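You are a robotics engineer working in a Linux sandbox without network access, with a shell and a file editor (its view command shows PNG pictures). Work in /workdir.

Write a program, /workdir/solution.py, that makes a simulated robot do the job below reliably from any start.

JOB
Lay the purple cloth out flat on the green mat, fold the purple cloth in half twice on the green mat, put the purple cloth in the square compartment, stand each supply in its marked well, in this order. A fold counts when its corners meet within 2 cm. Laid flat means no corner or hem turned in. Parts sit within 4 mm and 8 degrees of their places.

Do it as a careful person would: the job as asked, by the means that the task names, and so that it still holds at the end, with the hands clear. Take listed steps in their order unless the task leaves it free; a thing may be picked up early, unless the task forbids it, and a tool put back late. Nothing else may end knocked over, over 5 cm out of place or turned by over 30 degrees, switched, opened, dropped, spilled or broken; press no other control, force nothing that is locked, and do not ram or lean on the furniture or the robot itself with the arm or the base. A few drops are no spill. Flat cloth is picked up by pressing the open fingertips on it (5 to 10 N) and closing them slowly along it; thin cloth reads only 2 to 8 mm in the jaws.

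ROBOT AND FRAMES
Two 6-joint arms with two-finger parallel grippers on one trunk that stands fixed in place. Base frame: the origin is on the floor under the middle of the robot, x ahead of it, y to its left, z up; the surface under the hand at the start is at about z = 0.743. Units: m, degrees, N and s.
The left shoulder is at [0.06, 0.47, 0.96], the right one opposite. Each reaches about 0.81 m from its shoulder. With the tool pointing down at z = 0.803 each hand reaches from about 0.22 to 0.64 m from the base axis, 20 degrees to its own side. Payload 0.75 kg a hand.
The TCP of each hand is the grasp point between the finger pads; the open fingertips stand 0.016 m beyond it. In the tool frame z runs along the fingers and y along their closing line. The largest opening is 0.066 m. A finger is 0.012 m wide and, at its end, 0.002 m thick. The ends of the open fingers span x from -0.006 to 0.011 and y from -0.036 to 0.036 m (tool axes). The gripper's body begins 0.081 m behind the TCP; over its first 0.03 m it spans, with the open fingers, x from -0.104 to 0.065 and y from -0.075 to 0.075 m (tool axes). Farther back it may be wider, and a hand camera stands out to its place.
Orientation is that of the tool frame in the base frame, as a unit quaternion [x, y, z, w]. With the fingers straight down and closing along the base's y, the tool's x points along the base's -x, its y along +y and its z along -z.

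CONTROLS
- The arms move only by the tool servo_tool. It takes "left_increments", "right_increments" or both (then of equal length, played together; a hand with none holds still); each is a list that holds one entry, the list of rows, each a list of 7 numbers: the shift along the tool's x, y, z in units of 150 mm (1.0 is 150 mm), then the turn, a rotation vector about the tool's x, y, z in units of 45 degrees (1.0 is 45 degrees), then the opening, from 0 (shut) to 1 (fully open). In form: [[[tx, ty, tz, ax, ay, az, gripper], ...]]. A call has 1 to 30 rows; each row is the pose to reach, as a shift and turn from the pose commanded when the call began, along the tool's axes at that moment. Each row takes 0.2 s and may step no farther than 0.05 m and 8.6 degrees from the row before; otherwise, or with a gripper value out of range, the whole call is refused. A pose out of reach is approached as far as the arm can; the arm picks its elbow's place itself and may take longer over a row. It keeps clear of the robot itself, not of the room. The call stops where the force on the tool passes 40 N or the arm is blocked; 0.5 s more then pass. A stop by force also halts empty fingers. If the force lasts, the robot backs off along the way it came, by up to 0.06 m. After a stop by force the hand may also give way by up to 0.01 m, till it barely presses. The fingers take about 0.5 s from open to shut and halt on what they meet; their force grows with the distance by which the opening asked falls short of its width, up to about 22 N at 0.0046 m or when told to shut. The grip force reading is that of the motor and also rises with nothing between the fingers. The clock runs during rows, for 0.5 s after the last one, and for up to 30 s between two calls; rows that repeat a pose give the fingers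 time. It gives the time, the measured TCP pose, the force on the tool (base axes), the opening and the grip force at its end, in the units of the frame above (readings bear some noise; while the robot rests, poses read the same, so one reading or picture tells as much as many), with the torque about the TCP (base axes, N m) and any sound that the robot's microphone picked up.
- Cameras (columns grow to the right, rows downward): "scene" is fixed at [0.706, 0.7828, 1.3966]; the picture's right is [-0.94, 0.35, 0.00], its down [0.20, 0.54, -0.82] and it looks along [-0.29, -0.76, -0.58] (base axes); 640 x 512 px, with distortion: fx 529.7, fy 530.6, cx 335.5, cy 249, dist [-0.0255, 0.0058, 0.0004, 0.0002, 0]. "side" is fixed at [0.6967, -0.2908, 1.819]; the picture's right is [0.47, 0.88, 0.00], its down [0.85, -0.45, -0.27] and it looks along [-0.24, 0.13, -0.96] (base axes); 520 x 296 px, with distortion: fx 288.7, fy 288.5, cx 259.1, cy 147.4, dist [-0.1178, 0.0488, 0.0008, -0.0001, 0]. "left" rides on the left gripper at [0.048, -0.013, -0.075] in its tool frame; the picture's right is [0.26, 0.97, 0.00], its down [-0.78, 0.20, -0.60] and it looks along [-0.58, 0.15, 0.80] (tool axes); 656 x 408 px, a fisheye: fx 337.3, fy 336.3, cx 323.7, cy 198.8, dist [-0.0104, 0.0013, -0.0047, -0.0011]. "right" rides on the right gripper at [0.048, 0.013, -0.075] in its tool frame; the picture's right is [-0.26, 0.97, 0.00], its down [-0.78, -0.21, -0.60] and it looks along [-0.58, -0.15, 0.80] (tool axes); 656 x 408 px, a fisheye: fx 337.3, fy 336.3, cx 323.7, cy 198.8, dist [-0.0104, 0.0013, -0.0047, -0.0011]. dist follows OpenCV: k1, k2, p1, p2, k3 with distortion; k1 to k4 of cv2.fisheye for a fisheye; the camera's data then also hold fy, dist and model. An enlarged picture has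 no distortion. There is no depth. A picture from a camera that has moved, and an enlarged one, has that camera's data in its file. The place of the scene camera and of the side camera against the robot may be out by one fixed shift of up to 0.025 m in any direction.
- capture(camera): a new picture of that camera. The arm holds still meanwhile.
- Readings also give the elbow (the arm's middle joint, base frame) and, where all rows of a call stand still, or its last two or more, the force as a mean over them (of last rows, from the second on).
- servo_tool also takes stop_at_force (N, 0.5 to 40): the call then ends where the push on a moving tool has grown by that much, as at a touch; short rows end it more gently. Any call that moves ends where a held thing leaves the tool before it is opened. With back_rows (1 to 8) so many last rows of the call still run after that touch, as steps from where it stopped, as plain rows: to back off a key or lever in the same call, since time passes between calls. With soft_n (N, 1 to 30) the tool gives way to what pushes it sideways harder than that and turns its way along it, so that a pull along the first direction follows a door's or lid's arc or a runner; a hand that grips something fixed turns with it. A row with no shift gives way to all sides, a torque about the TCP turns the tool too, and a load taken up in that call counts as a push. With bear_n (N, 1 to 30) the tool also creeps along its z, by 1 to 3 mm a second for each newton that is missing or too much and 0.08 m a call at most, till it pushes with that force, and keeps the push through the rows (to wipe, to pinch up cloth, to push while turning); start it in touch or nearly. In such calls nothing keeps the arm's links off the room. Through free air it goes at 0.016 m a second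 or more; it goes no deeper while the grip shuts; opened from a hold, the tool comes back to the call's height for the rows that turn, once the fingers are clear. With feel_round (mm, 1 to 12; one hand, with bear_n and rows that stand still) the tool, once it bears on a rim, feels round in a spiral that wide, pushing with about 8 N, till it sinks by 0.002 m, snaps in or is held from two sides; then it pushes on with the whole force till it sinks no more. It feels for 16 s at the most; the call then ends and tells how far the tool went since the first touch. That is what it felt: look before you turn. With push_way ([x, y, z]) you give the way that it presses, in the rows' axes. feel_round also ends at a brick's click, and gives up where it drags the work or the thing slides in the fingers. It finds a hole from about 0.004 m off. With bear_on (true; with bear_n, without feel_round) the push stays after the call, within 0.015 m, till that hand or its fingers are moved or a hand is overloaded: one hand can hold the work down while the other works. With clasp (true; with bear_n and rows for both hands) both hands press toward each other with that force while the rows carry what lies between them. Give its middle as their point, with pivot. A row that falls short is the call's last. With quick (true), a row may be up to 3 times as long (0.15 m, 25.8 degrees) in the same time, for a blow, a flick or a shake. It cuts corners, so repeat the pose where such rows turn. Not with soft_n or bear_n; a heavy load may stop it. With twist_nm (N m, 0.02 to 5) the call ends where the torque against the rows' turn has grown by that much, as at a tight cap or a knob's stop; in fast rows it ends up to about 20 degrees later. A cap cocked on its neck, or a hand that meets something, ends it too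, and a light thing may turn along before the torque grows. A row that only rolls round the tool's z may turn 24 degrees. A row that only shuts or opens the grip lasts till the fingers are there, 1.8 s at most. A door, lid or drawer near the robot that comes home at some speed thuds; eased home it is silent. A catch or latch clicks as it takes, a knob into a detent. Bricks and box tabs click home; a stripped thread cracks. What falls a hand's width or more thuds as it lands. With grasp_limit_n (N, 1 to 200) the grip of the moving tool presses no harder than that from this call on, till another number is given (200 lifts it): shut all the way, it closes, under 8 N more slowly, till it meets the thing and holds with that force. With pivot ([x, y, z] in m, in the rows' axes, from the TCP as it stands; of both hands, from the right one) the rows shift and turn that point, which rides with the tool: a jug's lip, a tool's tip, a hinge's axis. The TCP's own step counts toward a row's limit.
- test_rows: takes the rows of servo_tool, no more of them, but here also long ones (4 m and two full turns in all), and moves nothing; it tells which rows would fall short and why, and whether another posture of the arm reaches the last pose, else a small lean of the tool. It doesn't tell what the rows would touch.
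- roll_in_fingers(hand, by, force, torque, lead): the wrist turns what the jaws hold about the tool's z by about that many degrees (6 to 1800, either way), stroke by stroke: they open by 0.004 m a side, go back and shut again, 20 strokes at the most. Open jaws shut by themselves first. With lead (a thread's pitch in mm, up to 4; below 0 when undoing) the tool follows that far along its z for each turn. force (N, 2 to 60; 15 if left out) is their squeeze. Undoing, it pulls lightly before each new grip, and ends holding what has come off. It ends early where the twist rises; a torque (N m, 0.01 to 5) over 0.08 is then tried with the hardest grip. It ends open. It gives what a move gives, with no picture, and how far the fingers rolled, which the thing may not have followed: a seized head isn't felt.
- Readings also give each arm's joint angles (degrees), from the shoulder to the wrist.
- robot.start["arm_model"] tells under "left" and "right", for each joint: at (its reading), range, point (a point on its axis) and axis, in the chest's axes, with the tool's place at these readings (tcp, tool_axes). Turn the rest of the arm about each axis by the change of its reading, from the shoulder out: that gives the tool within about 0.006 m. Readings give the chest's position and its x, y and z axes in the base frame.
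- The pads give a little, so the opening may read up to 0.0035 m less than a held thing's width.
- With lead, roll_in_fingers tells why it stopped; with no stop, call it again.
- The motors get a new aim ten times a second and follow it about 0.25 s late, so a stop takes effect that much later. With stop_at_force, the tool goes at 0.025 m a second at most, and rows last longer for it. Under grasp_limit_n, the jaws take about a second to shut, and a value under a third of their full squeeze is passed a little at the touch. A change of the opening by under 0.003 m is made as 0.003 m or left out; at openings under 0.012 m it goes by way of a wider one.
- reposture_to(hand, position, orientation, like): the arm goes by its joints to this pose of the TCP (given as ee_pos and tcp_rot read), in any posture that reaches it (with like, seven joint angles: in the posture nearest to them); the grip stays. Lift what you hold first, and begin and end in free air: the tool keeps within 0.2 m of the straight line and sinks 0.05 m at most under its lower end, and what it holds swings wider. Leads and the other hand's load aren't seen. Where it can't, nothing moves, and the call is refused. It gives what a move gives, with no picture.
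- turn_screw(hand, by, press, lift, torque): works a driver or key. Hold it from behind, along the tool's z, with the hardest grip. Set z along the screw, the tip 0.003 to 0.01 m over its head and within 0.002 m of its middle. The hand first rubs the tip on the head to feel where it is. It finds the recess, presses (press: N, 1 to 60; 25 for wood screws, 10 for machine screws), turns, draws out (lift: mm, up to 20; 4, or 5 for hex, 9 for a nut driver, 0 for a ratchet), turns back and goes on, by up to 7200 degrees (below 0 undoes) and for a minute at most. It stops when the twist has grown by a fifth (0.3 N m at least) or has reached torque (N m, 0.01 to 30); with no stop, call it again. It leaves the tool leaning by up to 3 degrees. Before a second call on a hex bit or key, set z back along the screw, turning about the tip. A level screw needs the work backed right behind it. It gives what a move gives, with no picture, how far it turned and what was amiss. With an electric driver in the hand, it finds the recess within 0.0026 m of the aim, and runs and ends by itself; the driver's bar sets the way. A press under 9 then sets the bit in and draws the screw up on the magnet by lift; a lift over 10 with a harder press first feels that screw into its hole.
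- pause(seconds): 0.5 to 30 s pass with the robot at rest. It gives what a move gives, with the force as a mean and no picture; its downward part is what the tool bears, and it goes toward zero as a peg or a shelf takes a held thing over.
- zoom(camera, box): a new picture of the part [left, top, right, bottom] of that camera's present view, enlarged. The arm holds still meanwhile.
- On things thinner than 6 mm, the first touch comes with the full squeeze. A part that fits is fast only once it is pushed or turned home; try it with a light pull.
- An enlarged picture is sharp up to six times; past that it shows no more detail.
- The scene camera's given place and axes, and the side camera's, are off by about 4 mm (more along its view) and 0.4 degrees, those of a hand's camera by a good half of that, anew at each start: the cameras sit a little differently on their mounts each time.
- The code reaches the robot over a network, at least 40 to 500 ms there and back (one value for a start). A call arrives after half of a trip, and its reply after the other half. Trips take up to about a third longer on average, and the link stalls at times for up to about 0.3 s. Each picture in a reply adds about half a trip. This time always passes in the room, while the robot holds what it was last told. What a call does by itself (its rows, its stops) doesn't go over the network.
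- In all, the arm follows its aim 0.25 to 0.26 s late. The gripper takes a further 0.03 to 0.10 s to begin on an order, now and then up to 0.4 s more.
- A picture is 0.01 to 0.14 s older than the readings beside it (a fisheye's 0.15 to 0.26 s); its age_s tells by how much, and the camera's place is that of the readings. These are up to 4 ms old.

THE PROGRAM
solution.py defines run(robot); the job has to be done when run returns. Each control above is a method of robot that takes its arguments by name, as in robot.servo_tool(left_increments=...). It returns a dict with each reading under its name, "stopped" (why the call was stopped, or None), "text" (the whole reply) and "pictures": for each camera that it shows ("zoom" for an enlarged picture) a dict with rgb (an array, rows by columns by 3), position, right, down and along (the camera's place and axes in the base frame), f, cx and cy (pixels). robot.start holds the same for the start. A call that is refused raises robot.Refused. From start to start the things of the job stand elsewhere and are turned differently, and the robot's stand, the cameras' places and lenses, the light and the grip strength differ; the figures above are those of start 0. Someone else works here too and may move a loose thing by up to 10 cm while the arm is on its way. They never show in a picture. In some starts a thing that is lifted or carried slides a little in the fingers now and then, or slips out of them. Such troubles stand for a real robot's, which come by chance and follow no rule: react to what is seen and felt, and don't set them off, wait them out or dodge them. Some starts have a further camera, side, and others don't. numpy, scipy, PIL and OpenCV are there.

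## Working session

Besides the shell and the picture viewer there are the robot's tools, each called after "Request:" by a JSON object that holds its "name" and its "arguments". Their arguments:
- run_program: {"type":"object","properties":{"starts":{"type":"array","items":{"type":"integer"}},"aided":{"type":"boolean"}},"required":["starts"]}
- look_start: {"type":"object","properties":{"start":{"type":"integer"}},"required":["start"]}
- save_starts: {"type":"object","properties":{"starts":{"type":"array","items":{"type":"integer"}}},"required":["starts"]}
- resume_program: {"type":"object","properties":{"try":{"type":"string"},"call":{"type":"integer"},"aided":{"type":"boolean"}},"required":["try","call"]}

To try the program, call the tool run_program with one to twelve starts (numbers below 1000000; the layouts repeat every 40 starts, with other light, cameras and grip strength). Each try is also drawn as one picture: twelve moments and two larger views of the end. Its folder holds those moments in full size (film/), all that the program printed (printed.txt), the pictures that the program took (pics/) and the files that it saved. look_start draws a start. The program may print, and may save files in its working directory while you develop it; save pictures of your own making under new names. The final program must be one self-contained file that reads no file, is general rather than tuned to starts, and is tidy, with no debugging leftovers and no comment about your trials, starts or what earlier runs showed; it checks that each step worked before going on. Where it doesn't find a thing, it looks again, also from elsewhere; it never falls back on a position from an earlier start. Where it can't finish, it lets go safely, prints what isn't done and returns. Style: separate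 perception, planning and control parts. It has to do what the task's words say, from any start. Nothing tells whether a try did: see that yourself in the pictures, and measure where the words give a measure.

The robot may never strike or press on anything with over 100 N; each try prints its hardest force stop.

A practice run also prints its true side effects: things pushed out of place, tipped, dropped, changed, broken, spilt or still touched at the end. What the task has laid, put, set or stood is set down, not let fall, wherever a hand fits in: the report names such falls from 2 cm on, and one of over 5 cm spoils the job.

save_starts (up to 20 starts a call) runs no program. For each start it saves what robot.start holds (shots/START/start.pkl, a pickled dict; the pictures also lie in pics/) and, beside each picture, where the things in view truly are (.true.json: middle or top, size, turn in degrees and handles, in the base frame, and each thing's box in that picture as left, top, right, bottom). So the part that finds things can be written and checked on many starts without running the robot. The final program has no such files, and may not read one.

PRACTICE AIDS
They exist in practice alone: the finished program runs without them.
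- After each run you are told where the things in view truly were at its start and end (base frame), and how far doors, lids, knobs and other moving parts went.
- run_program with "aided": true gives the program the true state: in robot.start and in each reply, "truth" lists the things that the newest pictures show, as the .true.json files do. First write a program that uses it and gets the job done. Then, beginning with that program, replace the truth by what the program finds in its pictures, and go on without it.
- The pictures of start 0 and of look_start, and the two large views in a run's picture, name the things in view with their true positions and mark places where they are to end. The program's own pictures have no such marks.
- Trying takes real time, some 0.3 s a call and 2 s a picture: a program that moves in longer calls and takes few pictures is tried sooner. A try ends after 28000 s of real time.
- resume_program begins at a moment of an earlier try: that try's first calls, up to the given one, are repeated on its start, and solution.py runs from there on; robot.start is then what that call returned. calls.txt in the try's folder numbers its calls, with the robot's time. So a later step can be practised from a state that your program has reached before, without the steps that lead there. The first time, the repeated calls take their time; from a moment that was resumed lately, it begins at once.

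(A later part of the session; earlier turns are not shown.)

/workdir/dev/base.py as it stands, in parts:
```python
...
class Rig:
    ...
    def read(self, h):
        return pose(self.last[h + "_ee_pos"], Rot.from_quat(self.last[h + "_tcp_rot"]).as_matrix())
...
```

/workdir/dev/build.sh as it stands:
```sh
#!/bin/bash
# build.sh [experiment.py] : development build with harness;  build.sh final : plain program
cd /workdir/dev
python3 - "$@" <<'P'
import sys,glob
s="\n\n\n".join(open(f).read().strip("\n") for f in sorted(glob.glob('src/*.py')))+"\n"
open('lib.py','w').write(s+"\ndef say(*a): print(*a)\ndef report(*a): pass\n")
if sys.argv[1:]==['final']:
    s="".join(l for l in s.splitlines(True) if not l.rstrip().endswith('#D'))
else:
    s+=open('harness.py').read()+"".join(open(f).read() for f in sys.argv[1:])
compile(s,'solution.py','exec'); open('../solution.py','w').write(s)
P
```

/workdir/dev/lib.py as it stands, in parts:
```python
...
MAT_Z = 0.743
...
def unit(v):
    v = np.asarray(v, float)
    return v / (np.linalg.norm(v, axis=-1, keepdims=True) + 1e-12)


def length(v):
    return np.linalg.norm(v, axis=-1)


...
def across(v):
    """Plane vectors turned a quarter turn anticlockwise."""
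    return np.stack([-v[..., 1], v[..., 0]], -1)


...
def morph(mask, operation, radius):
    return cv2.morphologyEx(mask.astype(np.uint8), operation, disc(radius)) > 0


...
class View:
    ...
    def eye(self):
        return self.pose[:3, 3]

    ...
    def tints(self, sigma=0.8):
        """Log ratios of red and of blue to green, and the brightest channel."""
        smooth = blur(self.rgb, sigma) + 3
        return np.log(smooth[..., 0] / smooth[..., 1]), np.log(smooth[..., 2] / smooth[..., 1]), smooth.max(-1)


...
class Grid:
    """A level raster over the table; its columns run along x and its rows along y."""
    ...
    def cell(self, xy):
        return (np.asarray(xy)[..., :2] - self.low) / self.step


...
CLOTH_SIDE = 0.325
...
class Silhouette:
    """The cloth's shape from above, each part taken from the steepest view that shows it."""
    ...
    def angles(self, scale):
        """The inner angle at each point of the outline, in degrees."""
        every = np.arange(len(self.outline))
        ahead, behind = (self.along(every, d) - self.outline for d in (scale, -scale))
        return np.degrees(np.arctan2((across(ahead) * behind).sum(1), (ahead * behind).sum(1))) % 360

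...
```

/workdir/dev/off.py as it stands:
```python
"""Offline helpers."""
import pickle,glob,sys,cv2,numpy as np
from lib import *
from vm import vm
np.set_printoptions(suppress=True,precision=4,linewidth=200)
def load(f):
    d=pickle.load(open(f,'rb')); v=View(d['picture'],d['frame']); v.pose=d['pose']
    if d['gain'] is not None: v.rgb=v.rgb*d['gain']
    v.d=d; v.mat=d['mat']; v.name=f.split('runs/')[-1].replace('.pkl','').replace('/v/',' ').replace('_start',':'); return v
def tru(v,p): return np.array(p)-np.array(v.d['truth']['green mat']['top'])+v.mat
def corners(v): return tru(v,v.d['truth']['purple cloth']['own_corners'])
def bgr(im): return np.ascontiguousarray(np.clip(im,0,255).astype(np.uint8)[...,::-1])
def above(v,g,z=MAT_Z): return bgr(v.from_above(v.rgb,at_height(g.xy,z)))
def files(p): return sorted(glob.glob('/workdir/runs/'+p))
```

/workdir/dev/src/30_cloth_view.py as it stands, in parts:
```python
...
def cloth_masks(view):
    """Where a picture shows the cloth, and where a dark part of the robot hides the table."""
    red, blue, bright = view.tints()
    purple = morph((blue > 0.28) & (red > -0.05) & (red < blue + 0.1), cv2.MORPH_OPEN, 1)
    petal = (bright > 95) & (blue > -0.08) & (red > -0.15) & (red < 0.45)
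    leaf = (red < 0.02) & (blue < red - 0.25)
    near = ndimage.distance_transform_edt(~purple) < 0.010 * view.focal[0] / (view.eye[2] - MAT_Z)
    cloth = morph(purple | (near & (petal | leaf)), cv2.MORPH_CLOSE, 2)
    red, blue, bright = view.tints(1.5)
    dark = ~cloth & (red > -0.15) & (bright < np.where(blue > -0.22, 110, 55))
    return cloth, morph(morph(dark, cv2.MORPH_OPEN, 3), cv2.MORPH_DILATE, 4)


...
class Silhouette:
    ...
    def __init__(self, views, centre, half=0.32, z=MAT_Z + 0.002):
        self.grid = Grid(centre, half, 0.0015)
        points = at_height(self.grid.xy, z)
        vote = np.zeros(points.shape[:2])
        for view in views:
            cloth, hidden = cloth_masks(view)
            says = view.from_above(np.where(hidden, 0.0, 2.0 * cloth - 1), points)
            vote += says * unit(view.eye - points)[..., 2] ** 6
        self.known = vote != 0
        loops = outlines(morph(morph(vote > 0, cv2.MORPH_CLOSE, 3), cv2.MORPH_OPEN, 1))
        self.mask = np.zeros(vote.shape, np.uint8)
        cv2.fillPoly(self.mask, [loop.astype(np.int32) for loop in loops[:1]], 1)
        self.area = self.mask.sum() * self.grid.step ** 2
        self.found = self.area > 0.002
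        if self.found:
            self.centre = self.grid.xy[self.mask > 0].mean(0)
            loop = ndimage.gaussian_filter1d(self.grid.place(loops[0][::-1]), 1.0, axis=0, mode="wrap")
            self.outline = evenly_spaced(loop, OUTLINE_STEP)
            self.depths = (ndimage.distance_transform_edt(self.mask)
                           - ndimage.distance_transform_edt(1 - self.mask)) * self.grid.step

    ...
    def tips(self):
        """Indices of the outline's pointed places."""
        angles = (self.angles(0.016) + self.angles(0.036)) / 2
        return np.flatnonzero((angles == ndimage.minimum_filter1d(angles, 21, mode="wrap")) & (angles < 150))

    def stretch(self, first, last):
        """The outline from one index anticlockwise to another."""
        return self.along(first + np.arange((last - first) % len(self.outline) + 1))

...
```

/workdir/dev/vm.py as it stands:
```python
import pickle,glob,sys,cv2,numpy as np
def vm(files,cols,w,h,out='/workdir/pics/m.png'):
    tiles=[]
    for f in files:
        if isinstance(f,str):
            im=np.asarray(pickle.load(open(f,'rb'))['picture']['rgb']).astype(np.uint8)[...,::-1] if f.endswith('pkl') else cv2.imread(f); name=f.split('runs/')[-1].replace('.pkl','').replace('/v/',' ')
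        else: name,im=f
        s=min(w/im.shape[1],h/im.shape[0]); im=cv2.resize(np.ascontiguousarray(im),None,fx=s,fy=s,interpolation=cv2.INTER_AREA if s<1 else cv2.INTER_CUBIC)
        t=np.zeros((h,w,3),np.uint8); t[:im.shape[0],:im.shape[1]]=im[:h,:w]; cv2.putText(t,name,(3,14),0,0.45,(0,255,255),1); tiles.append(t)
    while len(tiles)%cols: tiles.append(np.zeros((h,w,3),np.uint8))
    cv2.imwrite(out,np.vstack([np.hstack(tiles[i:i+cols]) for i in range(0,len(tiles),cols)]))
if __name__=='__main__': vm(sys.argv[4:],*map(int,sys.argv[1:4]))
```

```bash
cd /workdir/dev; python3 vm.py 6 320 300 ../runs/007_start1/d_*.png; grep -E "gap|after" ../runs/007_start1/log.txt | cut -c1-170 | tail -40; grep -h RES ../runs/008_start*/log.txt | grep -E "out" | cut -c1-200
```

```text
[#111 230s r505] x45wiggle 7 F [15.6, 20.6] [14, 18] T 8.0 gap [0.0061, 0.0025] [0.0023, 0.0023] corner-tips [[-13, 8, -6], [-24, -27, -11]]
[#114 233s r515]    after [[9, -3, 1], [10, -13, 1]] 0.87
[#119 243s r554] x45lim 7 F [16.6, 18.8] [12, 17] T 5.6 gap [0.0038, 0.0041] [0.0038, 0.0023] corner-tips [[-8, 4, -9], [-9, -16, -22]]
[#122 247s r563]    after [[-5, -6, 3], [-23, -2, 11]] 0.74
[#127 259s r611] x32wiggle 7 F [18.6, 17.9] [17, 13] T 8.2 gap [0.0025, 0.007] [0.0025, 0.0022] corner-tips [[-14, 8, -5], [1, -18, -1]]
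[#130 262s r621]    after [[16, 2, 1], [-2, -7, 12]] 0.74
[#135 272s r651] x32fast 7 F [12.6, 20.7] [16, 17] T 5.6 gap [0.0034, 0.0056] [0.0032, 0.0029] corner-tips [[-11, 7, -7], [0, -1, 10]]
[#138 275s r662]    after [[-8, 6, 1], [20, 6, 2]] 0.7
[#143 286s r690] diag45wiggle 7 F [14.0, 16.8] [5, 5] T 3.8 gap [0.0034, 0.0094] [0.0032, 0.0029] corner-tips [[-6, 9, -9], [4, -15, -7]]
[#148 292s r708]    after [[11, 1, 1], [8, 6, 1]] 0.67
[#155 308s r762] diag45lim 7 F [10.2, 15.7] [9, 16] T 5.5 gap [0.0056, 0.0059] [0.0052, 0.0029] corner-tips [[-10, 7, -8], [14, -1, -58]]
[#158 312s r779]    after [[3, -12, 1], [18, -2, 1]] 0.6
[#164 324s r815] diag32wiggle 7 F [18.4, 19.5] [7, 5] T 2.4 gap [0.0176, 0.0182] [0.0022, 0.0025] corner-tips [[-30, 11, -73], [-10, -11, -69]]
[#169 329s r834]    after [[-14, -7, 1], [4, -1, 1]] 0.61
[#174 339s r892] diag32fast 7 F [18.3, 17.7] [16, 17] T 5.6 gap [0.0025, 0.0065] [0.0023, 0.0025] corner-tips [[-24, 17, -44], [-7, -2, -59]]
[#177 347s r931]    after [[-23, 17, 1], [-1, 17, 1]] 0.58
[#183 364s r1011] y45wiggle 7 F [17.6, 16.1] [10, 10] T 8.8 gap [0.0025, 0.0083] [0.0025, 0.0076] corner-tips [[-36, 29, 4], [-21, 6, -67]]
[#186 368s r1027]    after [[-32, 19, 1], [-9, 25, 7]] 0.6
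[#191 374s r1052] y45lim 7 F [13.7, 14.9] [15, 14] T 2.2 gap [0.0083, 0.004] [0.0031, 0.0038] corner-tips [[-34, 4, -9], [-49, 9, -64]]
[#194 377s r1065]    after [[-18, -10, 1], [-72, 48, -55]] 0.58
[#199 390s r1114] y32wiggle 7 F [19.6, 19.6] [17, 18] T 7.7 gap [0.002, 0.0049] [0.002, 0.0043] corner-tips [[-17, 17, -13], [-26, -9, -60]]
[#202 394s r1127]    after [[1, 11, 1], [-74, 33, -40]] 0.59
[#208 404s r1159] y32fast 7 F [17.5, 16.6] [16, 19] T 5.6 gap [0.0076, 0.0061] [0.0056, 0.002] corner-tips [[-18, 15, -16], [-23, -15, -38]]
[#211 409s r1179]    after [[-14, -15, 16], [-39, -8, 4]] 0.51
[#216 422s r1226] cross45wiggle 7 F [17.9, 19.9] [14, 16] T 8.2 gap [0.0025, 0.0031] [0.0027, 0.0029] corner-tips [[-4, 14, 22], [-24, -10, 15]]
[#219 426s r1240]    after [[-15, -16, 16], [-5, -1, 7]] 0.47
[#224 436s r1286] cross45lim 7 F [17.6, 20.4] [14, 16] T 5.6 gap [0.0027, 0.0034] [0.0025, 0.0032] corner-tips [[-5, 18, 16], [-26, -7, 11]]
[#227 440s r1305]    after [[-13, -12, 13], [-3, 1, 27]] 0.46
[#232 451s r1359] cross32wiggle 7 F [18.9, 17.7] [16, 13] T 7.8 gap [0.002, 0.0034] [0.002, 0.0034] corner-tips [[-7, 7, 17], [-24, -5, 4]]
[#235 455s r1376]    after [[-34, -29, 25], [-4, -1, 18]] 0.48
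[#240 464s r1418] cross32fast 7 F [17.9, 13.2] [14, 17] T 5.6 gap [0.0023, 0.0068] [0.0023, 0.0029] corner-tips [[-12, 21, 22], [-1, -1, 19]]
[#243 469s r1434]    after [[-14, -1, 4], [1, 16, 25]] 0.46
[#248 477s r1463] xout45wiggle 7 F [17.8, 19.1] [13, 15] T 3.6 gap [0.0022, 0.0034] [0.002, 0.0032] corner-tips [[-6, 20, 11], [-3, -8, 17]]
[#251 481s r1477]    after [[-1, -8, 2], [12, 10, 31]] 0.46
[#257 488s r1505] xout45lim 7 F [15.4, 16.7] [14, 15] T 2.1 gap [0.0018, 0.0041] [0.0018, 0.004] corner-tips [[0, 15, 20], [-17, -14, 19]]
[#260 492s r1521]    after [[-20, -24, 1], [-8, -5, 17]] 0.47
[#78 194s r684] RES pinchfail near dout 0.042 [(0.0028, [-2, -5, 2]), (0.0, [6, -8, -8])]
[#131 327s r1042] RES S_xout36_tilt [(0.0022, [-1, 11, 7]), (0.0022, [1, -13, 0])] short [7, -8] 0.95
[#68 150s r527] RES S_dout42_iron [(0.0029, [9, 9, 29]), (0.0025, [0, -1, 0])] short [-8, 47] 0.97
[#76 170s r578] RES F_dout42_t0_z12 [(0.0034, [1, -1, 5]), (0.0027, [1, 0, -2])] miss [[35, -18, 3], [24, 4, 6]] moved [[2, -4], [-3, -1]]
[#151 364s r1151] RES S_xout36_iron [(0.0026, [-3, 21, -8]), (0.0027, [2, -15, 4])] short [17, -1] 0.98
[#159 384s r1196] RES F_xout36_t35_z14 [(0.0027, [-2, 16, 1]), (0.01, [5, -16, -5])] miss [[23, 13, 11], [35, 17, -3]] moved [[1, -2], [0, 0]]
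[#193 474s r1424] RES S_dout42_high [(0.0024, [2, 1, 2]), (0.003, [2, -2, 11])] short [55, 6] 0.95
[#201 495s r1474] RES F_dout42_t35_z14 [(0.0021, [3, -3, -3]), (0.0027, [11, 8, -4])] miss [[14, -4, 21], [63, 8, 3]] moved [[-27, -5], [26, -8]]
[#79 161s r598] RES F_xout36_t35_z30 [(0.002, [-3, 2, -4]), (0.0023, [-2, -14, -2])] miss [[-8, -14, 7], [15, -3, 20]] moved [[-5, -3], [4, 0]]
[#95 210s r740] RES S_xout36_high [(0.0024, [-12, 8, 9]), (0.0024, [0, -8, 2])] short [5, -2] 0.98
[#104 229s r795] RES F_dout42_t35_z14 [(0.0021, [3, -4, -3]), (0.0024, [1, -1, -2])] miss [[34, -10, 4], [35, 9, 14]] moved [[-1, 2], [5, 1]]
[#177 381s r1212] RES S_dout42_low [(0.003, [-2, -1, 0]), (0.0018, [-13, 3, -4])] short [190, 183] 0.34
[#83 177s r672] RES S_dout42_iron [(0.0046, [2, 1, -3]), (0.0025, [-8, -4, -10])] short [157, 128] 0.57
[#89 184s r674] RES S_dout42_high [(0.0022, [-23, -9, 9]), (0.0025, [0, 3, -10])] short [-7, 35] 0.94
[#169 369s r1179] RES F_xout36_t35_z14 [(0.0038, [1, 12, 0]), (0.0022, [-1, -10, -3])] miss [[27, -10, -8], [108, 3, 14]] moved [[18, -16], [3, -11]]
[#179 393s r1250] RES S_xout36_high [(0.0043, [1, 10, 14]), (0.0014, [-2, -12, -7])] short [153, 238] 0.39
[#79 199s r683] RES F_dout42_t35_z30 [(0.0023, [2, -1, -4]), (0.0021, [2, 4, -1])] miss [[33, -6, 4], [40, 3, 9]] moved [[4, -1], [3, -3]]
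[#88 223s r747] RES S_xout36_high [(0.0023, [0, 15, 2]), (0.0021, [0, -5, 23])] short [28, 37] 0.9
[#130 342s r1046] RES S_dout42_low [(0.0018, [2, 3, 3]), (0.0026, [1, -1, 6])] short [303, 82] 0.45
[#64 128s r516] RES S_xout36_low [(0.0026, [-1, 23, -5]), (0.0022, [7, -6, -13])] short [35, 53] 0.87
[#95 207s r727] RES S_dout42_tilt [(0.0026, [-1, -5, -9]), (0.0026, [1, 1, -6])] short [78, 81] 0.81
[#175 402s r1336] RES pinchfail far dout 0.042 [(0.0032, [-3, 3, -17]), (0.0, [7, -4, -7])]
[#185 424s r1366] RES pinchfail near xout 0.036 [(0.0358, [-19, -7, -82]), (0.0362, [-15, 5, -75])]
```

View /workdir/pics/m.png

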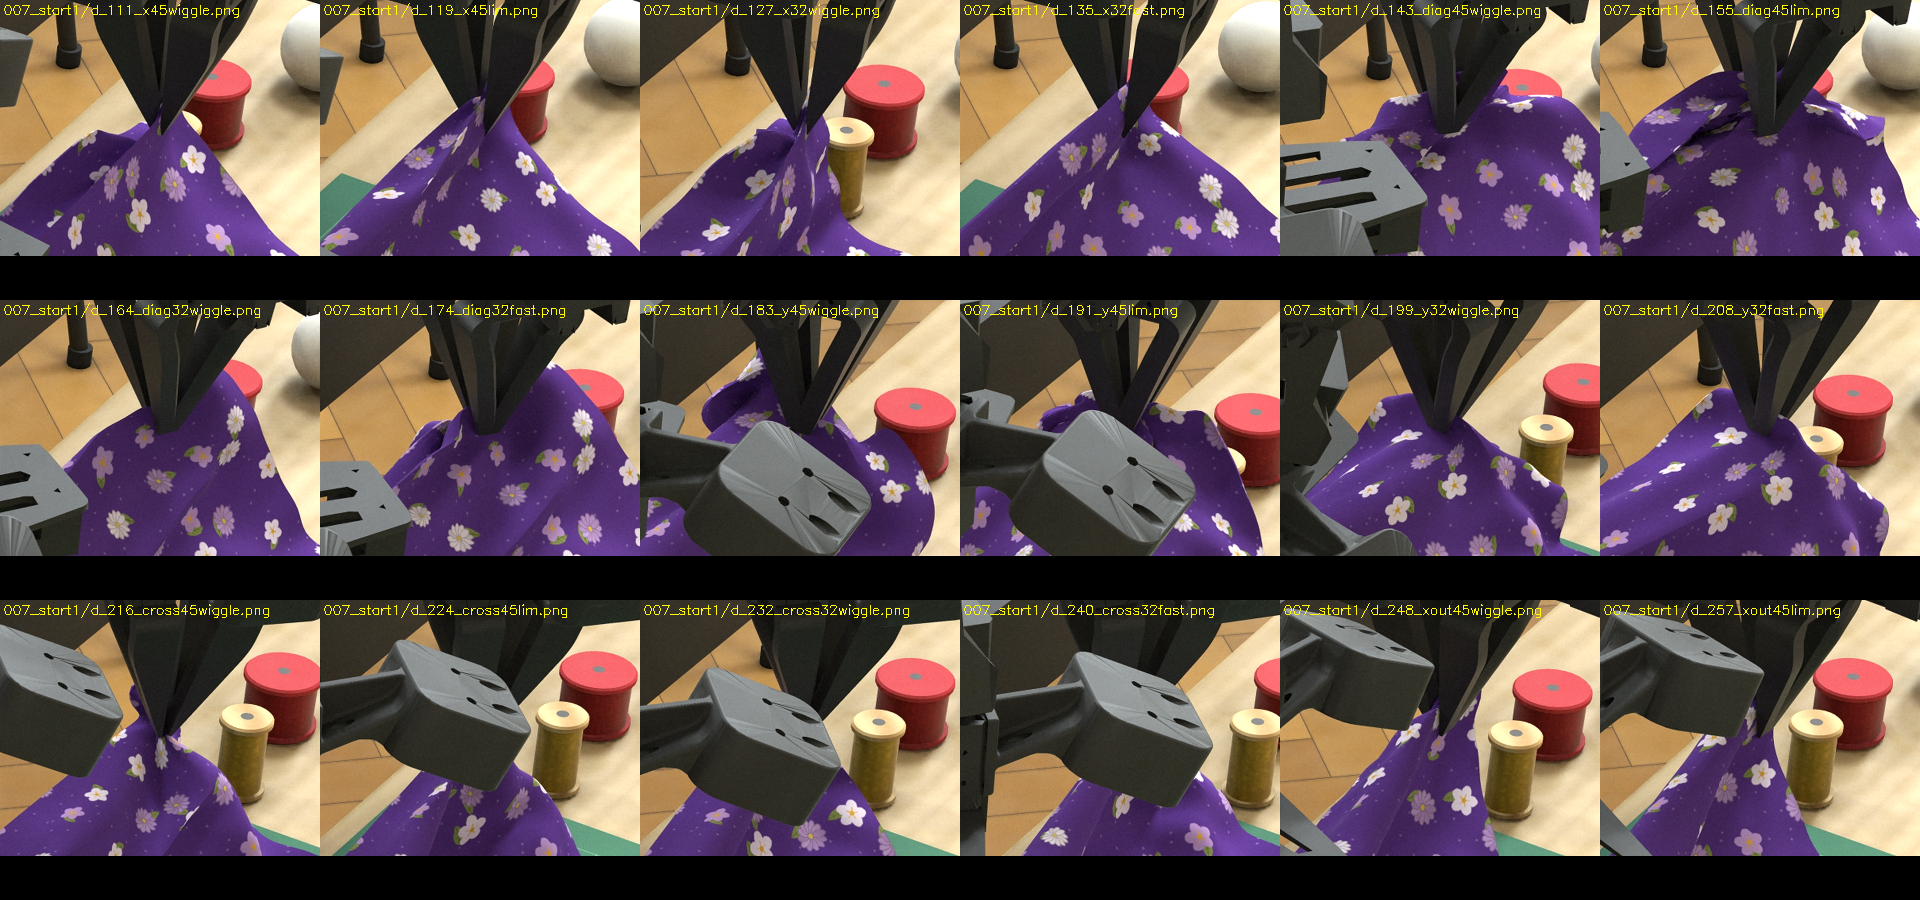

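```bash
cd /workdir/dev; ls ../shots/*/pics/000_side.png | wc -l; ls ../shots | tr '\n' ' '; cat > a7.py <<'E'
from off import *
import os,re
out=[]
for f in files('00[68]_start*/v/*_side.pkl'):
    n=int(os.path.basename(f)[:3]); g=f.replace('%03d_side'%n,'%03d_scene'%(n-1))
    if n<25 or not os.path.exists(g): continue
    v,s=load(f),load(g); sh=Silhouette([s,v],v.mat)
    if not sh.found: continue
    sh.grid.xy=None; sh.known=None
    out.append((v.name,sh,corners(v)))
pickle.dump(out,open('/tmp/shapes.pkl','wb')); print(len(out))
E
time python3 a7.py; cat > a8.py <<'E'
from off import *
D=pickle.load(open('/tmp/shapes.pkl','rb')); X=[];Y=[]
for name,sh,c in D:
    if sh.area>0.85*CLOTH_SIDE**2: continue
    A=np.stack([sh.angles(s) for s in (0.006,0.010,0.016,0.03,0.06)],1)
    a=A[:,1:3].mean(1); tips=np.flatnonzero((a==ndimage.minimum_filter1d(a,15,mode='wrap'))&(a<150))
    for k in tips: X.append(A[k]); Y.append(length(c[:,:2]-sh.outline[k]).min())
X=np.array(X);Y=np.array(Y); print(len(X),(Y<.012).sum())
for j in range(5):
    print(j,[(lo,int(((X[:,j]>=lo)&(X[:,j]<lo+10)).sum()),round(float((Y[(X[:,j]>=lo)&(X[:,j]<lo+10)]<.012).mean()),2)) for lo in range(50,150,10) if ((X[:,j]>=lo)&(X[:,j]<lo+10)).any()])
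E
python3 a8.py
```

```text
20
0 1 10 11 12 13 14 15 16 17 18 19 2 3 4 5 6 7 8 9 161
825 263
0 [(50, 5, 0.4), (60, 1, 0.0), (70, 1, 1.0), (80, 7, 0.57), (90, 16, 0.5), (100, 30, 0.73), (110, 75, 0.61), (120, 156, 0.53), (130, 181, 0.34), (140, 199, 0.11)]
1 [(50, 3, 0.33), (60, 1, 1.0), (70, 9, 0.78), (80, 17, 0.76), (90, 28, 0.71), (100, 103, 0.7), (110, 149, 0.51), (120, 140, 0.26), (130, 172, 0.14), (140, 176, 0.05)]
2 [(50, 4, 0.75), (60, 8, 0.88), (70, 25, 0.76), (80, 24, 0.71), (90, 59, 0.63), (100, 132, 0.61), (110, 123, 0.43), (120, 128, 0.16), (130, 141, 0.08), (140, 156, 0.08)]
3 [(50, 17, 0.88), (60, 17, 0.71), (70, 23, 0.52), (80, 45, 0.67), (90, 111, 0.64), (100, 100, 0.5), (110, 99, 0.19), (120, 97, 0.1), (130, 132, 0.11), (140, 98, 0.09)]
4 [(50, 28, 0.79), (60, 31, 0.55), (70, 44, 0.45), (80, 60, 0.43), (90, 138, 0.49), (100, 95, 0.29), (110, 94, 0.15), (120, 90, 0.1), (130, 79, 0.19), (140, 49, 0.14)]
real	0m16.401s
user	0m15.139s
sys	0m1.544s
```

Request:
{"name": "save_starts", "arguments": {"starts": [41,82,123,164,205,1006,2007,40008,400009,800010]}}

```text
shots/41: start.pkl, pics/000_scene.true.json, pics/000_right.true.json, pics/000_left.true.json, pics/000_side.true.json
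shots/82: start.pkl, pics/000_scene.true.json, pics/000_right.true.json, pics/000_left.true.json, pics/000_side.true.json
shots/123: start.pkl, pics/000_scene.true.json, pics/000_right.true.json, pics/000_left.true.json, pics/000_side.true.json
shots/164: start.pkl, pics/000_scene.true.json, pics/000_right.true.json, pics/000_left.true.json, pics/000_side.true.json
shots/205: start.pkl, pics/000_scene.true.json, pics/000_right.true.json, pics/000_left.true.json, pics/000_side.true.json
shots/1006: start.pkl, pics/000_scene.true.json, pics/000_right.true.json, pics/000_left.true.json, pics/000_side.true.json
shots/2007: start.pkl, pics/000_scene.true.json, pics/000_right.true.json, pics/000_left.true.json, pics/000_side.true.json
shots/40008: start.pkl, pics/000_scene.true.json, pics/000_right.true.json, pics/000_left.true.json, pics/000_side.true.json
shots/400009: start.pkl, pics/000_scene.true.json, pics/000_right.true.json, pics/000_left.true.json, pics/000_side.true.json
shots/800010: start.pkl, pics/000_scene.true.json, pics/000_right.true.json, pics/000_left.true.json, pics/000_side.true.json
```

```bash
cd /workdir/dev; for s in 8 13 14 18; do echo $s; grep -hE "laid|sheet|pinched|REPLY" ../runs/008_start$s/log.txt | sed -e 's/open.*//' -e "s/{'l.*}//" | cut -c1-130 | head -34; done
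```

```text
8
[#25 41s r118] pinched [(0.0029, 43, 0)]
[#35 74s r258] pinched [(0.0034, -18, 35), (0.0031, 57, 0)]
[#36 78s r286] sheet [0.0031, 0.0031] 
[#37 81s r312] laid  1.0 0.286 [[0.3, -1.1, 4.7], [-8.9, -5.1, 5.5]]
[#44 99s r374] pinched [(0.0026, 17, 24), (0.0021, 47, 0)]
[#45 103s r399] sheet [0.0026, 0.0021] 
[#46 107s r419] laid  -1.0 0.29 [[7.0, -6.9, 10.1], [1.7, 5.0, 0.8]]
[#54 125s r468] pinched [(0.0026, -90, 0), (0.0021, 85, 0)]
[#55 129s r486] sheet [0.0026, 0.0021] 
[#56 133s r504] laid  -1.0 0.297 [[6.6, -6.2, 7.4], [4.1, 3.1, 8.5]]
[#64 165s r590] pinched [(0.0018, -74, 25), (0.0021, 76, 14)]
[#65 168s r602] sheet [0.0018, 0.0021] 
[#66 172s r615] laid  1.0 0.307 [[-6.3, 3.9, 6.9], [1.3, 0.8, 2.8]]
[#75 190s r661] pinched [(0.0023, -44, 31), (0.0021, 45, 20)]
[#83 210s r704] pinched [(0.0023, -91, 0), (0.0021, 91, 0)]
[#84 214s r719] sheet [0.0023, 0.0021] 
[#85 217s r736] laid  -1.0 0.298 [[5.4, -7.1, -2.9], [4.7, 5.9, -2.6]]
[#93 235s r776] pinched [(0.0021, 0, 27), (0.0, 0, 10)]
[#100 256s r827] pinched [(0.0026, -46, 0), (0.0026, 43, 0)]
[#101 260s r840] sheet [0.0026, 0.0023] 
[#102 264s r856] laid  -1.0 0.272 [[7.8, -3.3, 9.9], [4.0, 1.0, 10.5]]
[#110 287s r911] pinched [(0.0018, -58, 41), (0.0021, 63, 25)]
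[#119 309s r963] pinched [(0.0, -140, 0), (0.0021, -42, 0)]
[#125 327s r997] pinched [(0.0018, -141, 0), (0.0026, -45, 0)]
[#126 331s r1012] sheet [0.0018, 0.0026] 
[#127 335s r1026] laid  -1.0 0.276 [[7.0, -4.0, 9.0], [3.4, 1.5, 9.4]]
[#135 353s r1092] pinched [(0.0023, -25, 0)]
[#146 387s r1200] pinched [(0.0016, -43, 5), (0.0044, 2, 25)]
[#147 390s r1216] sheet [0.0013, 0.0044] 
[#148 395s r1238] laid  -1.0 0.287 [[6.3, -4.9, 4.3], [4.7, 3.3, 5.3]]
[#157 419s r1312] pinched [(0.0029, -93, 0), (0.0031, 87, 0)]
[#158 423s r1329] sheet [0.0026, 0.0026] 
[#159 427s r1348] laid  -1.0 0.303 [[7.9, -5.1, 13.4], [4.0, 1.1, 9.7]]
[#167 445s r1400] REPLY servo_tool ['stopped in row 5 (right hand): the held thing left the tool; the commanded pose is now the me
13
[#25 32s r112] pinched [(0.0023, -87, 18)]
[#36 60s r227] pinched [(0.0032, -2, 29), (0.0026, 43, 0)]
[#37 64s r257] sheet [0.0032, 0.0026] 
[#38 67s r288] laid  1.0 0.342 [[-6.6, 4.6, 3.1], [-8.5, -2.8, 3.5]]
[#47 88s r366] REPLY servo_tool ['stopped in row 6 (right hand): the held thing left the tool; the commanded pose is now the measu
[#47 88s r366] pinched [(0.0046, -60, 6), (0.0046, -60, 0)]
[#48 92s r388] sheet [0.0023, 0.0023] 
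[#49 95s r406] laid  -1.0 0.311 [[2.1, -3.7, 0.7], [1.6, 2.3, 2.3]]
[#60 114s r463] pinched [(0.0, 6, 0), (0.002, 6, 0)]
[#66 128s r506] pinched [(0.002, -85, 0), (0.0017, 90, 0)]
[#67 132s r523] sheet [0.002, 0.0017] 
[#68 136s r540] laid  -1.0 0.299 [[0.0, -1.5, 1.0], [1.5, 1.3, 1.0]]
[#75 152s r574] pinched [(0.002, -44, 38), (0.0023, 80, 24)]
[#84 172s r640] pinched [(0.0026, -95, 0), (0.0026, 22, 0)]
[#85 176s r659] sheet [0.0026, 0.0026] 
[#86 180s r680] laid  -1.0 0.248 [[5.8, -3.6, 6.2], [4.7, 0.4, 10.6]]
[#95 198s r732] REPLY servo_tool ['stopped in row 4 (right hand): the held thing left the tool; the commanded pose is now the meas
[#95 198s r732] pinched [(0.0171, -94, 0), (0.0171, 86, 0)]
[#96 202s r750] sheet [0.0029, 0.0038] 
[#97 206s r768] laid  -1.0 0.313 [[2.1, -2.4, -0.5], [0.8, 1.0, 2.4]]
[#107 228s r832] pinched [(0.0032, -57, 0)]
[#117 254s r917] pinched [(0.0035, -43, 34), (0.0067, 62, 1)]
[#118 257s r933] sheet [0.0032, 0.0067] 
[#119 260s r949] laid  1.0 0.283 [[-6.5, 3.0, 4.7], [-10.7, -4.9, 3.9]]
[#126 286s r1036] pinched [(0.0035, 84, 13)]
[#135 311s r1112] pinched [(0.0014, -57, 4), (0.0026, 3, 25)]
[#136 314s r1127] sheet [0.0014, 0.0026] 
[#137 318s r1143] laid  -1.0 0.286 [[6.2, -3.9, 7.1], [3.4, 0.6, 4.3]]
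[#146 336s r1190] REPLY servo_tool ['stopped in row 6 (right hand): the held thing left the tool; the commanded pose is now the me
[#146 336s r1190] pinched [(0.0087, -91, 0), (0.0032, 89, 0)]
[#147 340s r1206] sheet [0.0084, 0.0032] 
[#148 344s r1220] laid  -1.0 0.321 [[2.6, -2.0, 0.0], [1.4, 2.0, 1.1]]
[#157 366s r1265] pinched [(0.0023, -69, 0)]
14
[#25 30s r102] pinched [(0.0027, -113, 0)]
[#35 53s r189] REPLY servo_tool ['stopped in row 4 (left hand): the held thing left the tool; the commanded pose is now the measur
[#35 53s r189] pinched [(0.0132, 25, 19), (0.0165, 40, 0)]
[#36 57s r209] sheet [0.0021, 0.0027] 
[#37 60s r231] laid  1.0 0.347 [[2.3, -1.2, 3.1], [-10.6, -4.7, 2.4]]
[#47 84s r341] pinched [(0.0024, -76, 0), (0.0087, 104, 0)]
[#48 87s r359] sheet [0.0024, 0.0087] 
[#49 90s r381] laid  -1.0 0.314 [[0.4, -1.2, 2.5], [0.8, 0.2, 2.8]]
[#58 113s r460] pinched [(0.0027, -87, 0), (0.0027, 93, 0)]
[#59 116s r474] sheet [0.0027, 0.0027] 
[#60 119s r489] laid  1.0 0.312 [[-9.2, 5.1, 2.3], [-10.9, -5.7, 2.0]]
[#68 134s r526] pinched [(0.0, -85, 0), (0.0024, 93, 0)]
[#74 149s r557] pinched [(0.0024, -84, 0), (0.0027, 94, 0)]
[#75 152s r572] sheet [0.0024, 0.0027] 
[#76 156s r585] laid  -1.0 0.296 [[0.5, -1.5, 2.0], [2.1, 1.6, 2.6]]
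[#82 170s r619] pinched [(0.0018, -42, 6), (0.0024, 45, 5)]
[#90 197s r701] pinched [(0.0024, -77, 0), (0.0024, 85, 0)]
[#91 201s r718] sheet [0.0021, 0.0024] 
[#92 204s r730] laid  -1.0 0.296 [[3.2, -7.5, -1.9], [3.5, 6.5, -2.5]]
[#100 221s r770] pinched [(0.0021, -45, 11), (0.0024, 44, 7)]
[#109 239s r826] pinched [(0.0012, -48, 0), (0.0024, 44, 0)]
[#110 241s r835] REPLY servo_tool ['stopped in row 4 (left hand): the held thing left the tool; the commanded pose is now the meas
[#121 264s r909] pinched [(0.0036, -91, 0), (0.0024, 89, 0)]
[#122 267s r920] sheet [0.0036, 0.0024] 
[#123 270s r936] laid  1.0 0.319 [[-10.5, 4.9, 2.5], [-10.6, -4.9, 3.8]]
[#131 285s r981] REPLY servo_tool ['stopped in row 5 (right hand): the held thing left the tool; the commanded pose is now the mea
[#131 285s r981] pinched [(0.0105, -103, 0), (0.0108, 77, 0)]
[#132 289s r998] sheet [0.003, 0.003] 
[#133 292s r1012] laid  -1.0 0.311 [[1.3, -1.4, 2.1], [0.2, 1.8, 2.4]]
[#144 310s r1050] pinched [(0.0, 0, 16), (0.0021, 0, 12)]
[#151 326s r1082] pinched [(0.0027, -133, 0), (0.0021, 137, 0)]
[#152 330s r1095] sheet [0.0024, 0.0021] 
[#153 333s r1106] REPLY servo_tool ["left hand out of reach, approached as far as the arm can: row 13 (row 13: the arm would meet 
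[#153 333s r1106] laid  -1.0 0.269 [[0.9, -1.3, 0.4], [0.7, 0.3, 1.8]]
18
[#24 36s r130] pinched [(0.0023, -89, 0)]
[#34 61s r224] REPLY servo_tool ['stopped in row 4 (left hand): the held thing left the tool; the commanded pose is now the measur
[#34 61s r224] pinched [(0.0168, 13, 16), (0.0168, 43, 0)]
[#35 65s r248] sheet [0.0023, 0.0025] 
[#36 68s r271] laid  1.0 0.37 [[-10.5, 6.8, 0.3], [-8.4, -3.4, 2.3]]
[#47 88s r331] REPLY servo_tool ['stopped in row 6 (right hand): the held thing left the tool; the commanded pose is now the measu
[#47 88s r331] pinched [(0.0083, 42, 0), (0.0039, 42, 0)]
[#48 91s r355] sheet [0.0016, 0.0023] 
[#49 95s r376] laid  -1.0 0.306 [[1.1, -1.1, 2.3], [1.5, 1.2, 2.8]]
[#60 116s r438] pinched [(0.0018, -139, 0), (0.003, 133, 0)]
[#61 120s r465] sheet [0.0018, 0.003] 
[#62 124s r484] laid  -1.0 0.268 [[4.1, -4.7, -2.8], [2.7, 4.4, -2.2]]
[#69 140s r528] pinched [(0.0018, -39, 0), (0.0018, 51, 1)]
[#78 161s r602] pinched [(0.0046, 27, 0), (0.0025, 137, 0)]
[#79 166s r631] sheet [0.0039, 0.0025] 
[#80 169s r652] laid  -1.0 0.271 [[3.7, 0.0, 10.1], [0.8, 0.9, 1.5]]
[#89 189s r708] pinched [(0.0023, -91, 0), (0.0023, 89, 0)]
[#90 193s r724] sheet [0.0023, 0.0023] 
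[#91 197s r741] laid  -1.0 0.311 [[2.8, -0.3, 16.5], [1.5, 0.4, 3.7]]
[#98 213s r793] pinched [(0.0018, 59, 0)]
[#109 253s r925] pinched [(0.0021, -48, 0), (0.0108, -33, 7)]
[#110 257s r942] sheet [0.0021, 0.0025] 
[#111 261s r959] laid  -1.0 0.309 [[1.8, -0.2, 6.5], [1.4, 0.8, 2.8]]
[#120 285s r1042] pinched [(0.0023, -91, 0), (0.0037, 89, 0)]
[#121 289s r1060] sheet [0.0025, 0.0037] 
[#122 292s r1078] laid  -1.0 0.331 [[1.6, -1.4, 2.7], [0.8, 0.4, 2.9]]
[#130 309s r1114] pinched [(0.0085, 74, 0)]
[#141 334s r1182] REPLY servo_tool ['stopped in row 6 (left hand): the held thing left the tool; the commanded pose is now the mea
[#141 334s r1182] pinched [(0.0046, -33, 0), (0.0085, -33, 14)]
[#142 338s r1198] sheet [0.0023, 0.0037] 
[#143 342s r1216] laid  -1.0 0.316 [[1.4, -1.1, 1.9], [2.1, 1.0, 2.3]]
[#154 367s r1284] pinched [(0.0018, -97, 0), (0.0053, 83, 0)]
[#155 371s r1300] sheet [0.0016, 0.0048] 
[#156 375s r1319] laid  -1.0 0.322 [[2.3, -2.1, 4.0], [1.6, 0.6, 2.8]]
```

```bash
cd /workdir/dev; sed -i 's/self.grid = Grid(centre, half, 0.0015)/self.grid = Grid(centre, half, 0.001)/; s/loops = outlines(morph(morph(vote > 0, cv2.MORPH_CLOSE, 3), cv2.MORPH_OPEN, 1))/loops = outlines(morph(morph(vote > 0, cv2.MORPH_CLOSE, 4), cv2.MORPH_OPEN, 1))/' src/30_cloth_view.py; ./build.sh; python3 a7.py; python3 a8.py; cat > a9.py <<'E'
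from off import *
import random
D=pickle.load(open('/tmp/shapes.pkl','rb')); T=[[],[]]; random.seed(1); random.shuffle(D)
for name,sh,c in D[:70]:
    if sh.area>0.8*CLOTH_SIDE**2: continue
    r,rest=name.split(':'); s,f=rest.split(' '); v=load(f'/workdir/runs/{r}_start{s}/v/{f}.pkl')
    a=(sh.angles(0.008)+sh.angles(0.016))/2; tips=np.flatnonzero((a==ndimage.minimum_filter1d(a,15,mode='wrap'))&(a<118))
    for k in tips:
        d=length(c[:,:2]-sh.outline[k]).min(); g=Grid(sh.outline[k],0.04,0.0005); im=above(v,g); im=np.clip(im*1.4,0,255).astype(np.uint8)
        for p in sh.outline: cv2.circle(im,tuple(int(round(x)) for x in g.cell(p)),0,(255,255,255))
        for p in c: cv2.circle(im,tuple(int(round(x)) for x in g.cell(p)),3,(0,0,255))
        T[int(d<0.012)].append(('%d'%a[k],im))
vm(T[1][:24]+T[0][:36],12,160,160)
E
python3 a9.py
```

```text
161
867 263
0 [(50, 3, 0.33), (60, 3, 0.33), (70, 5, 0.2), (80, 8, 0.62), (90, 23, 0.61), (100, 39, 0.56), (110, 88, 0.59), (120, 157, 0.48), (130, 188, 0.28), (140, 195, 0.12)]
1 [(50, 2, 0.5), (60, 5, 0.8), (70, 11, 0.64), (80, 16, 0.75), (90, 46, 0.63), (100, 113, 0.64), (110, 146, 0.49), (120, 143, 0.23), (130, 175, 0.12), (140, 181, 0.05)]
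2 [(50, 5, 0.4), (60, 9, 0.89), (70, 23, 0.87), (80, 26, 0.69), (90, 66, 0.61), (100, 138, 0.57), (110, 123, 0.4), (120, 133, 0.16), (130, 147, 0.06), (140, 163, 0.06)]
3 [(50, 16, 0.88), (60, 16, 0.88), (70, 22, 0.5), (80, 50, 0.6), (90, 107, 0.66), (100, 107, 0.46), (110, 90, 0.18), (120, 114, 0.11), (130, 133, 0.12), (140, 101, 0.08)]
4 [(50, 28, 0.79), (60, 35, 0.51), (70, 44, 0.45), (80, 61, 0.41), (90, 147, 0.47), (100, 97, 0.25), (110, 99, 0.16), (120, 89, 0.09), (130, 74, 0.2), (140, 57, 0.16)]
```

View /workdir/pics/m.png

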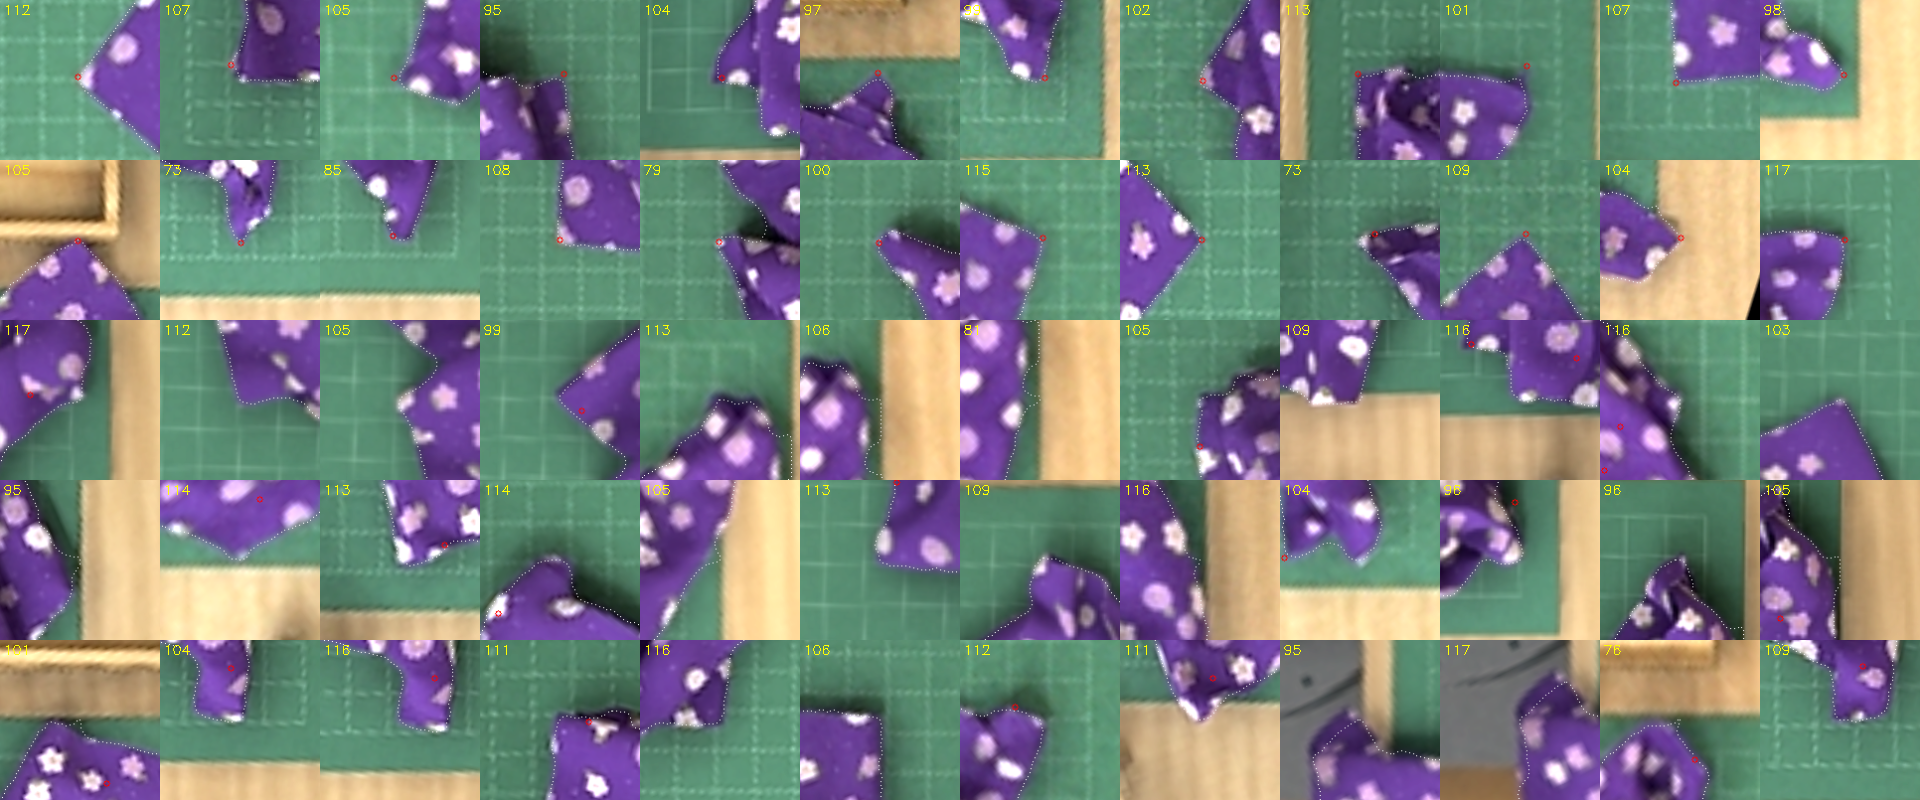

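```bash
cd /workdir/dev; python3 - <<'E'
s=open('src/30_cloth_view.py').read()
old=s[s.index("    near = ndimage.distance"):s.index("    red, blue, bright = view.tints(1.5)")]
new='''    grain = (view.eye[2] - MAT_Z) / view.focal[0]
    cloth = purple | (petal & (ndimage.distance_transform_edt(~purple) * grain < 0.010))
    cloth = morph(cloth | (leaf & morph(cloth, cv2.MORPH_CLOSE, min(0.008 / grain, 20))), cv2.MORPH_CLOSE, 2)
'''
open('src/30_cloth_view.py','w').write(s.replace(old,new))
E
./build.sh; python3 a7.py; cat > a10.py <<'E'
from off import *
D=pickle.load(open('/tmp/shapes.pkl','rb')); X=[];Y=[];G=[];AR=[]; S=CLOTH_SIDE
for g,(name,sh,c) in enumerate(D):
    AR.append(sh.area/S**2)
    if sh.area>0.85*S**2: continue
    a1,a2=sh.angles(0.016),sh.angles(0.05); tips=sh.tips(); d=length(sh.outline[tips][:,None]-c[:,:2]); far=length(sh.outline[:,None]-sh.outline).max()/S
    for i,j in itertools.combinations(range(len(tips)),2):
        p,q=sh.outline[tips[[i,j]]]; ch=length(p-q)/S
        if not 0.5<ch<1.15: continue
        n=across(unit(q-p)); bul=min(np.abs((sh.stretch(*tips[k])-p)@n).max() for k in ([i,j],[j,i]))/S
        off=abs((sh.centre-p)@n)/S
        X.append([1,max(0.93-ch,0),max(ch-1.02,0),np.maximum(a1[tips[[i,j]]]-95,0).sum()/100,np.maximum(a2[tips[[i,j]]]-90,0).sum()/100,bul,off,far-ch<0.03,])
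        Y.append(any(d[i,k]<0.035 and d[j,(k+s)%4]<0.035 for k in range(4) for s in(1,3))); G.append(g)
X=np.array(X,float);Y=np.array(Y,float);G=np.array(G);AR=np.array(AR); w=np.zeros(X.shape[1])
for _ in range(30):
    p=1/(1+np.exp(-X@w)); H=(X.T*p*(1-p))@X+0.01*np.eye(len(w)); w+=np.linalg.solve(H,X.T@(Y-p)-0.01*w)
print(len(X),Y.sum(),w.round(1),np.sqrt(np.diag(np.linalg.inv(H))).round(1))
R=np.array([(AR[g],p[G==g].max(),Y[G==g][p[G==g].argmax()],Y[G==g].max()) for g in np.unique(G)])
for lo,hi in((0,.3),(.3,.4),(.4,.5),(.5,.65),(.65,.85)):
    m=(R[:,0]>lo)&(R[:,0]<=hi); print(lo,hi,m.sum(),R[m,1:].mean(0).round(2))
for lo,hi in((0,.1),(.1,.2),(.2,.35),(.35,.5),(.5,.7),(.7,1)):
    m=(R[:,1]>lo)&(R[:,1]<=hi)&(R[:,0]<.5); print('p',lo,hi,m.sum(),R[m,2:].mean(0).round(2))
E
python3 a10.py
```

```text
161
1032 175.0 [ -0.7  -3.9 -28.   -3.8   0.   -1.7   7.8  -4.9] [0.5 0.8 6.5 0.6 0.5 1.5 1.3 4.1]
0 0.3 22 [0.21 0.14 0.36]
0.3 0.4 35 [0.35 0.23 0.51]
0.4 0.5 44 [0.42 0.41 0.64]
0.5 0.65 25 [0.62 0.76 0.96]
0.65 0.85 8 [0.74 0.75 1.  ]
p 0 0.1 13 [0. 0.]
p 0.1 0.2 19 [0.11 0.21]
p 0.2 0.35 21 [0.05 0.57]
p 0.35 0.5 19 [0.16 0.53]
p 0.5 0.7 22 [0.77 0.95]
p 0.7 1 7 [0.86 1.  ]
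```

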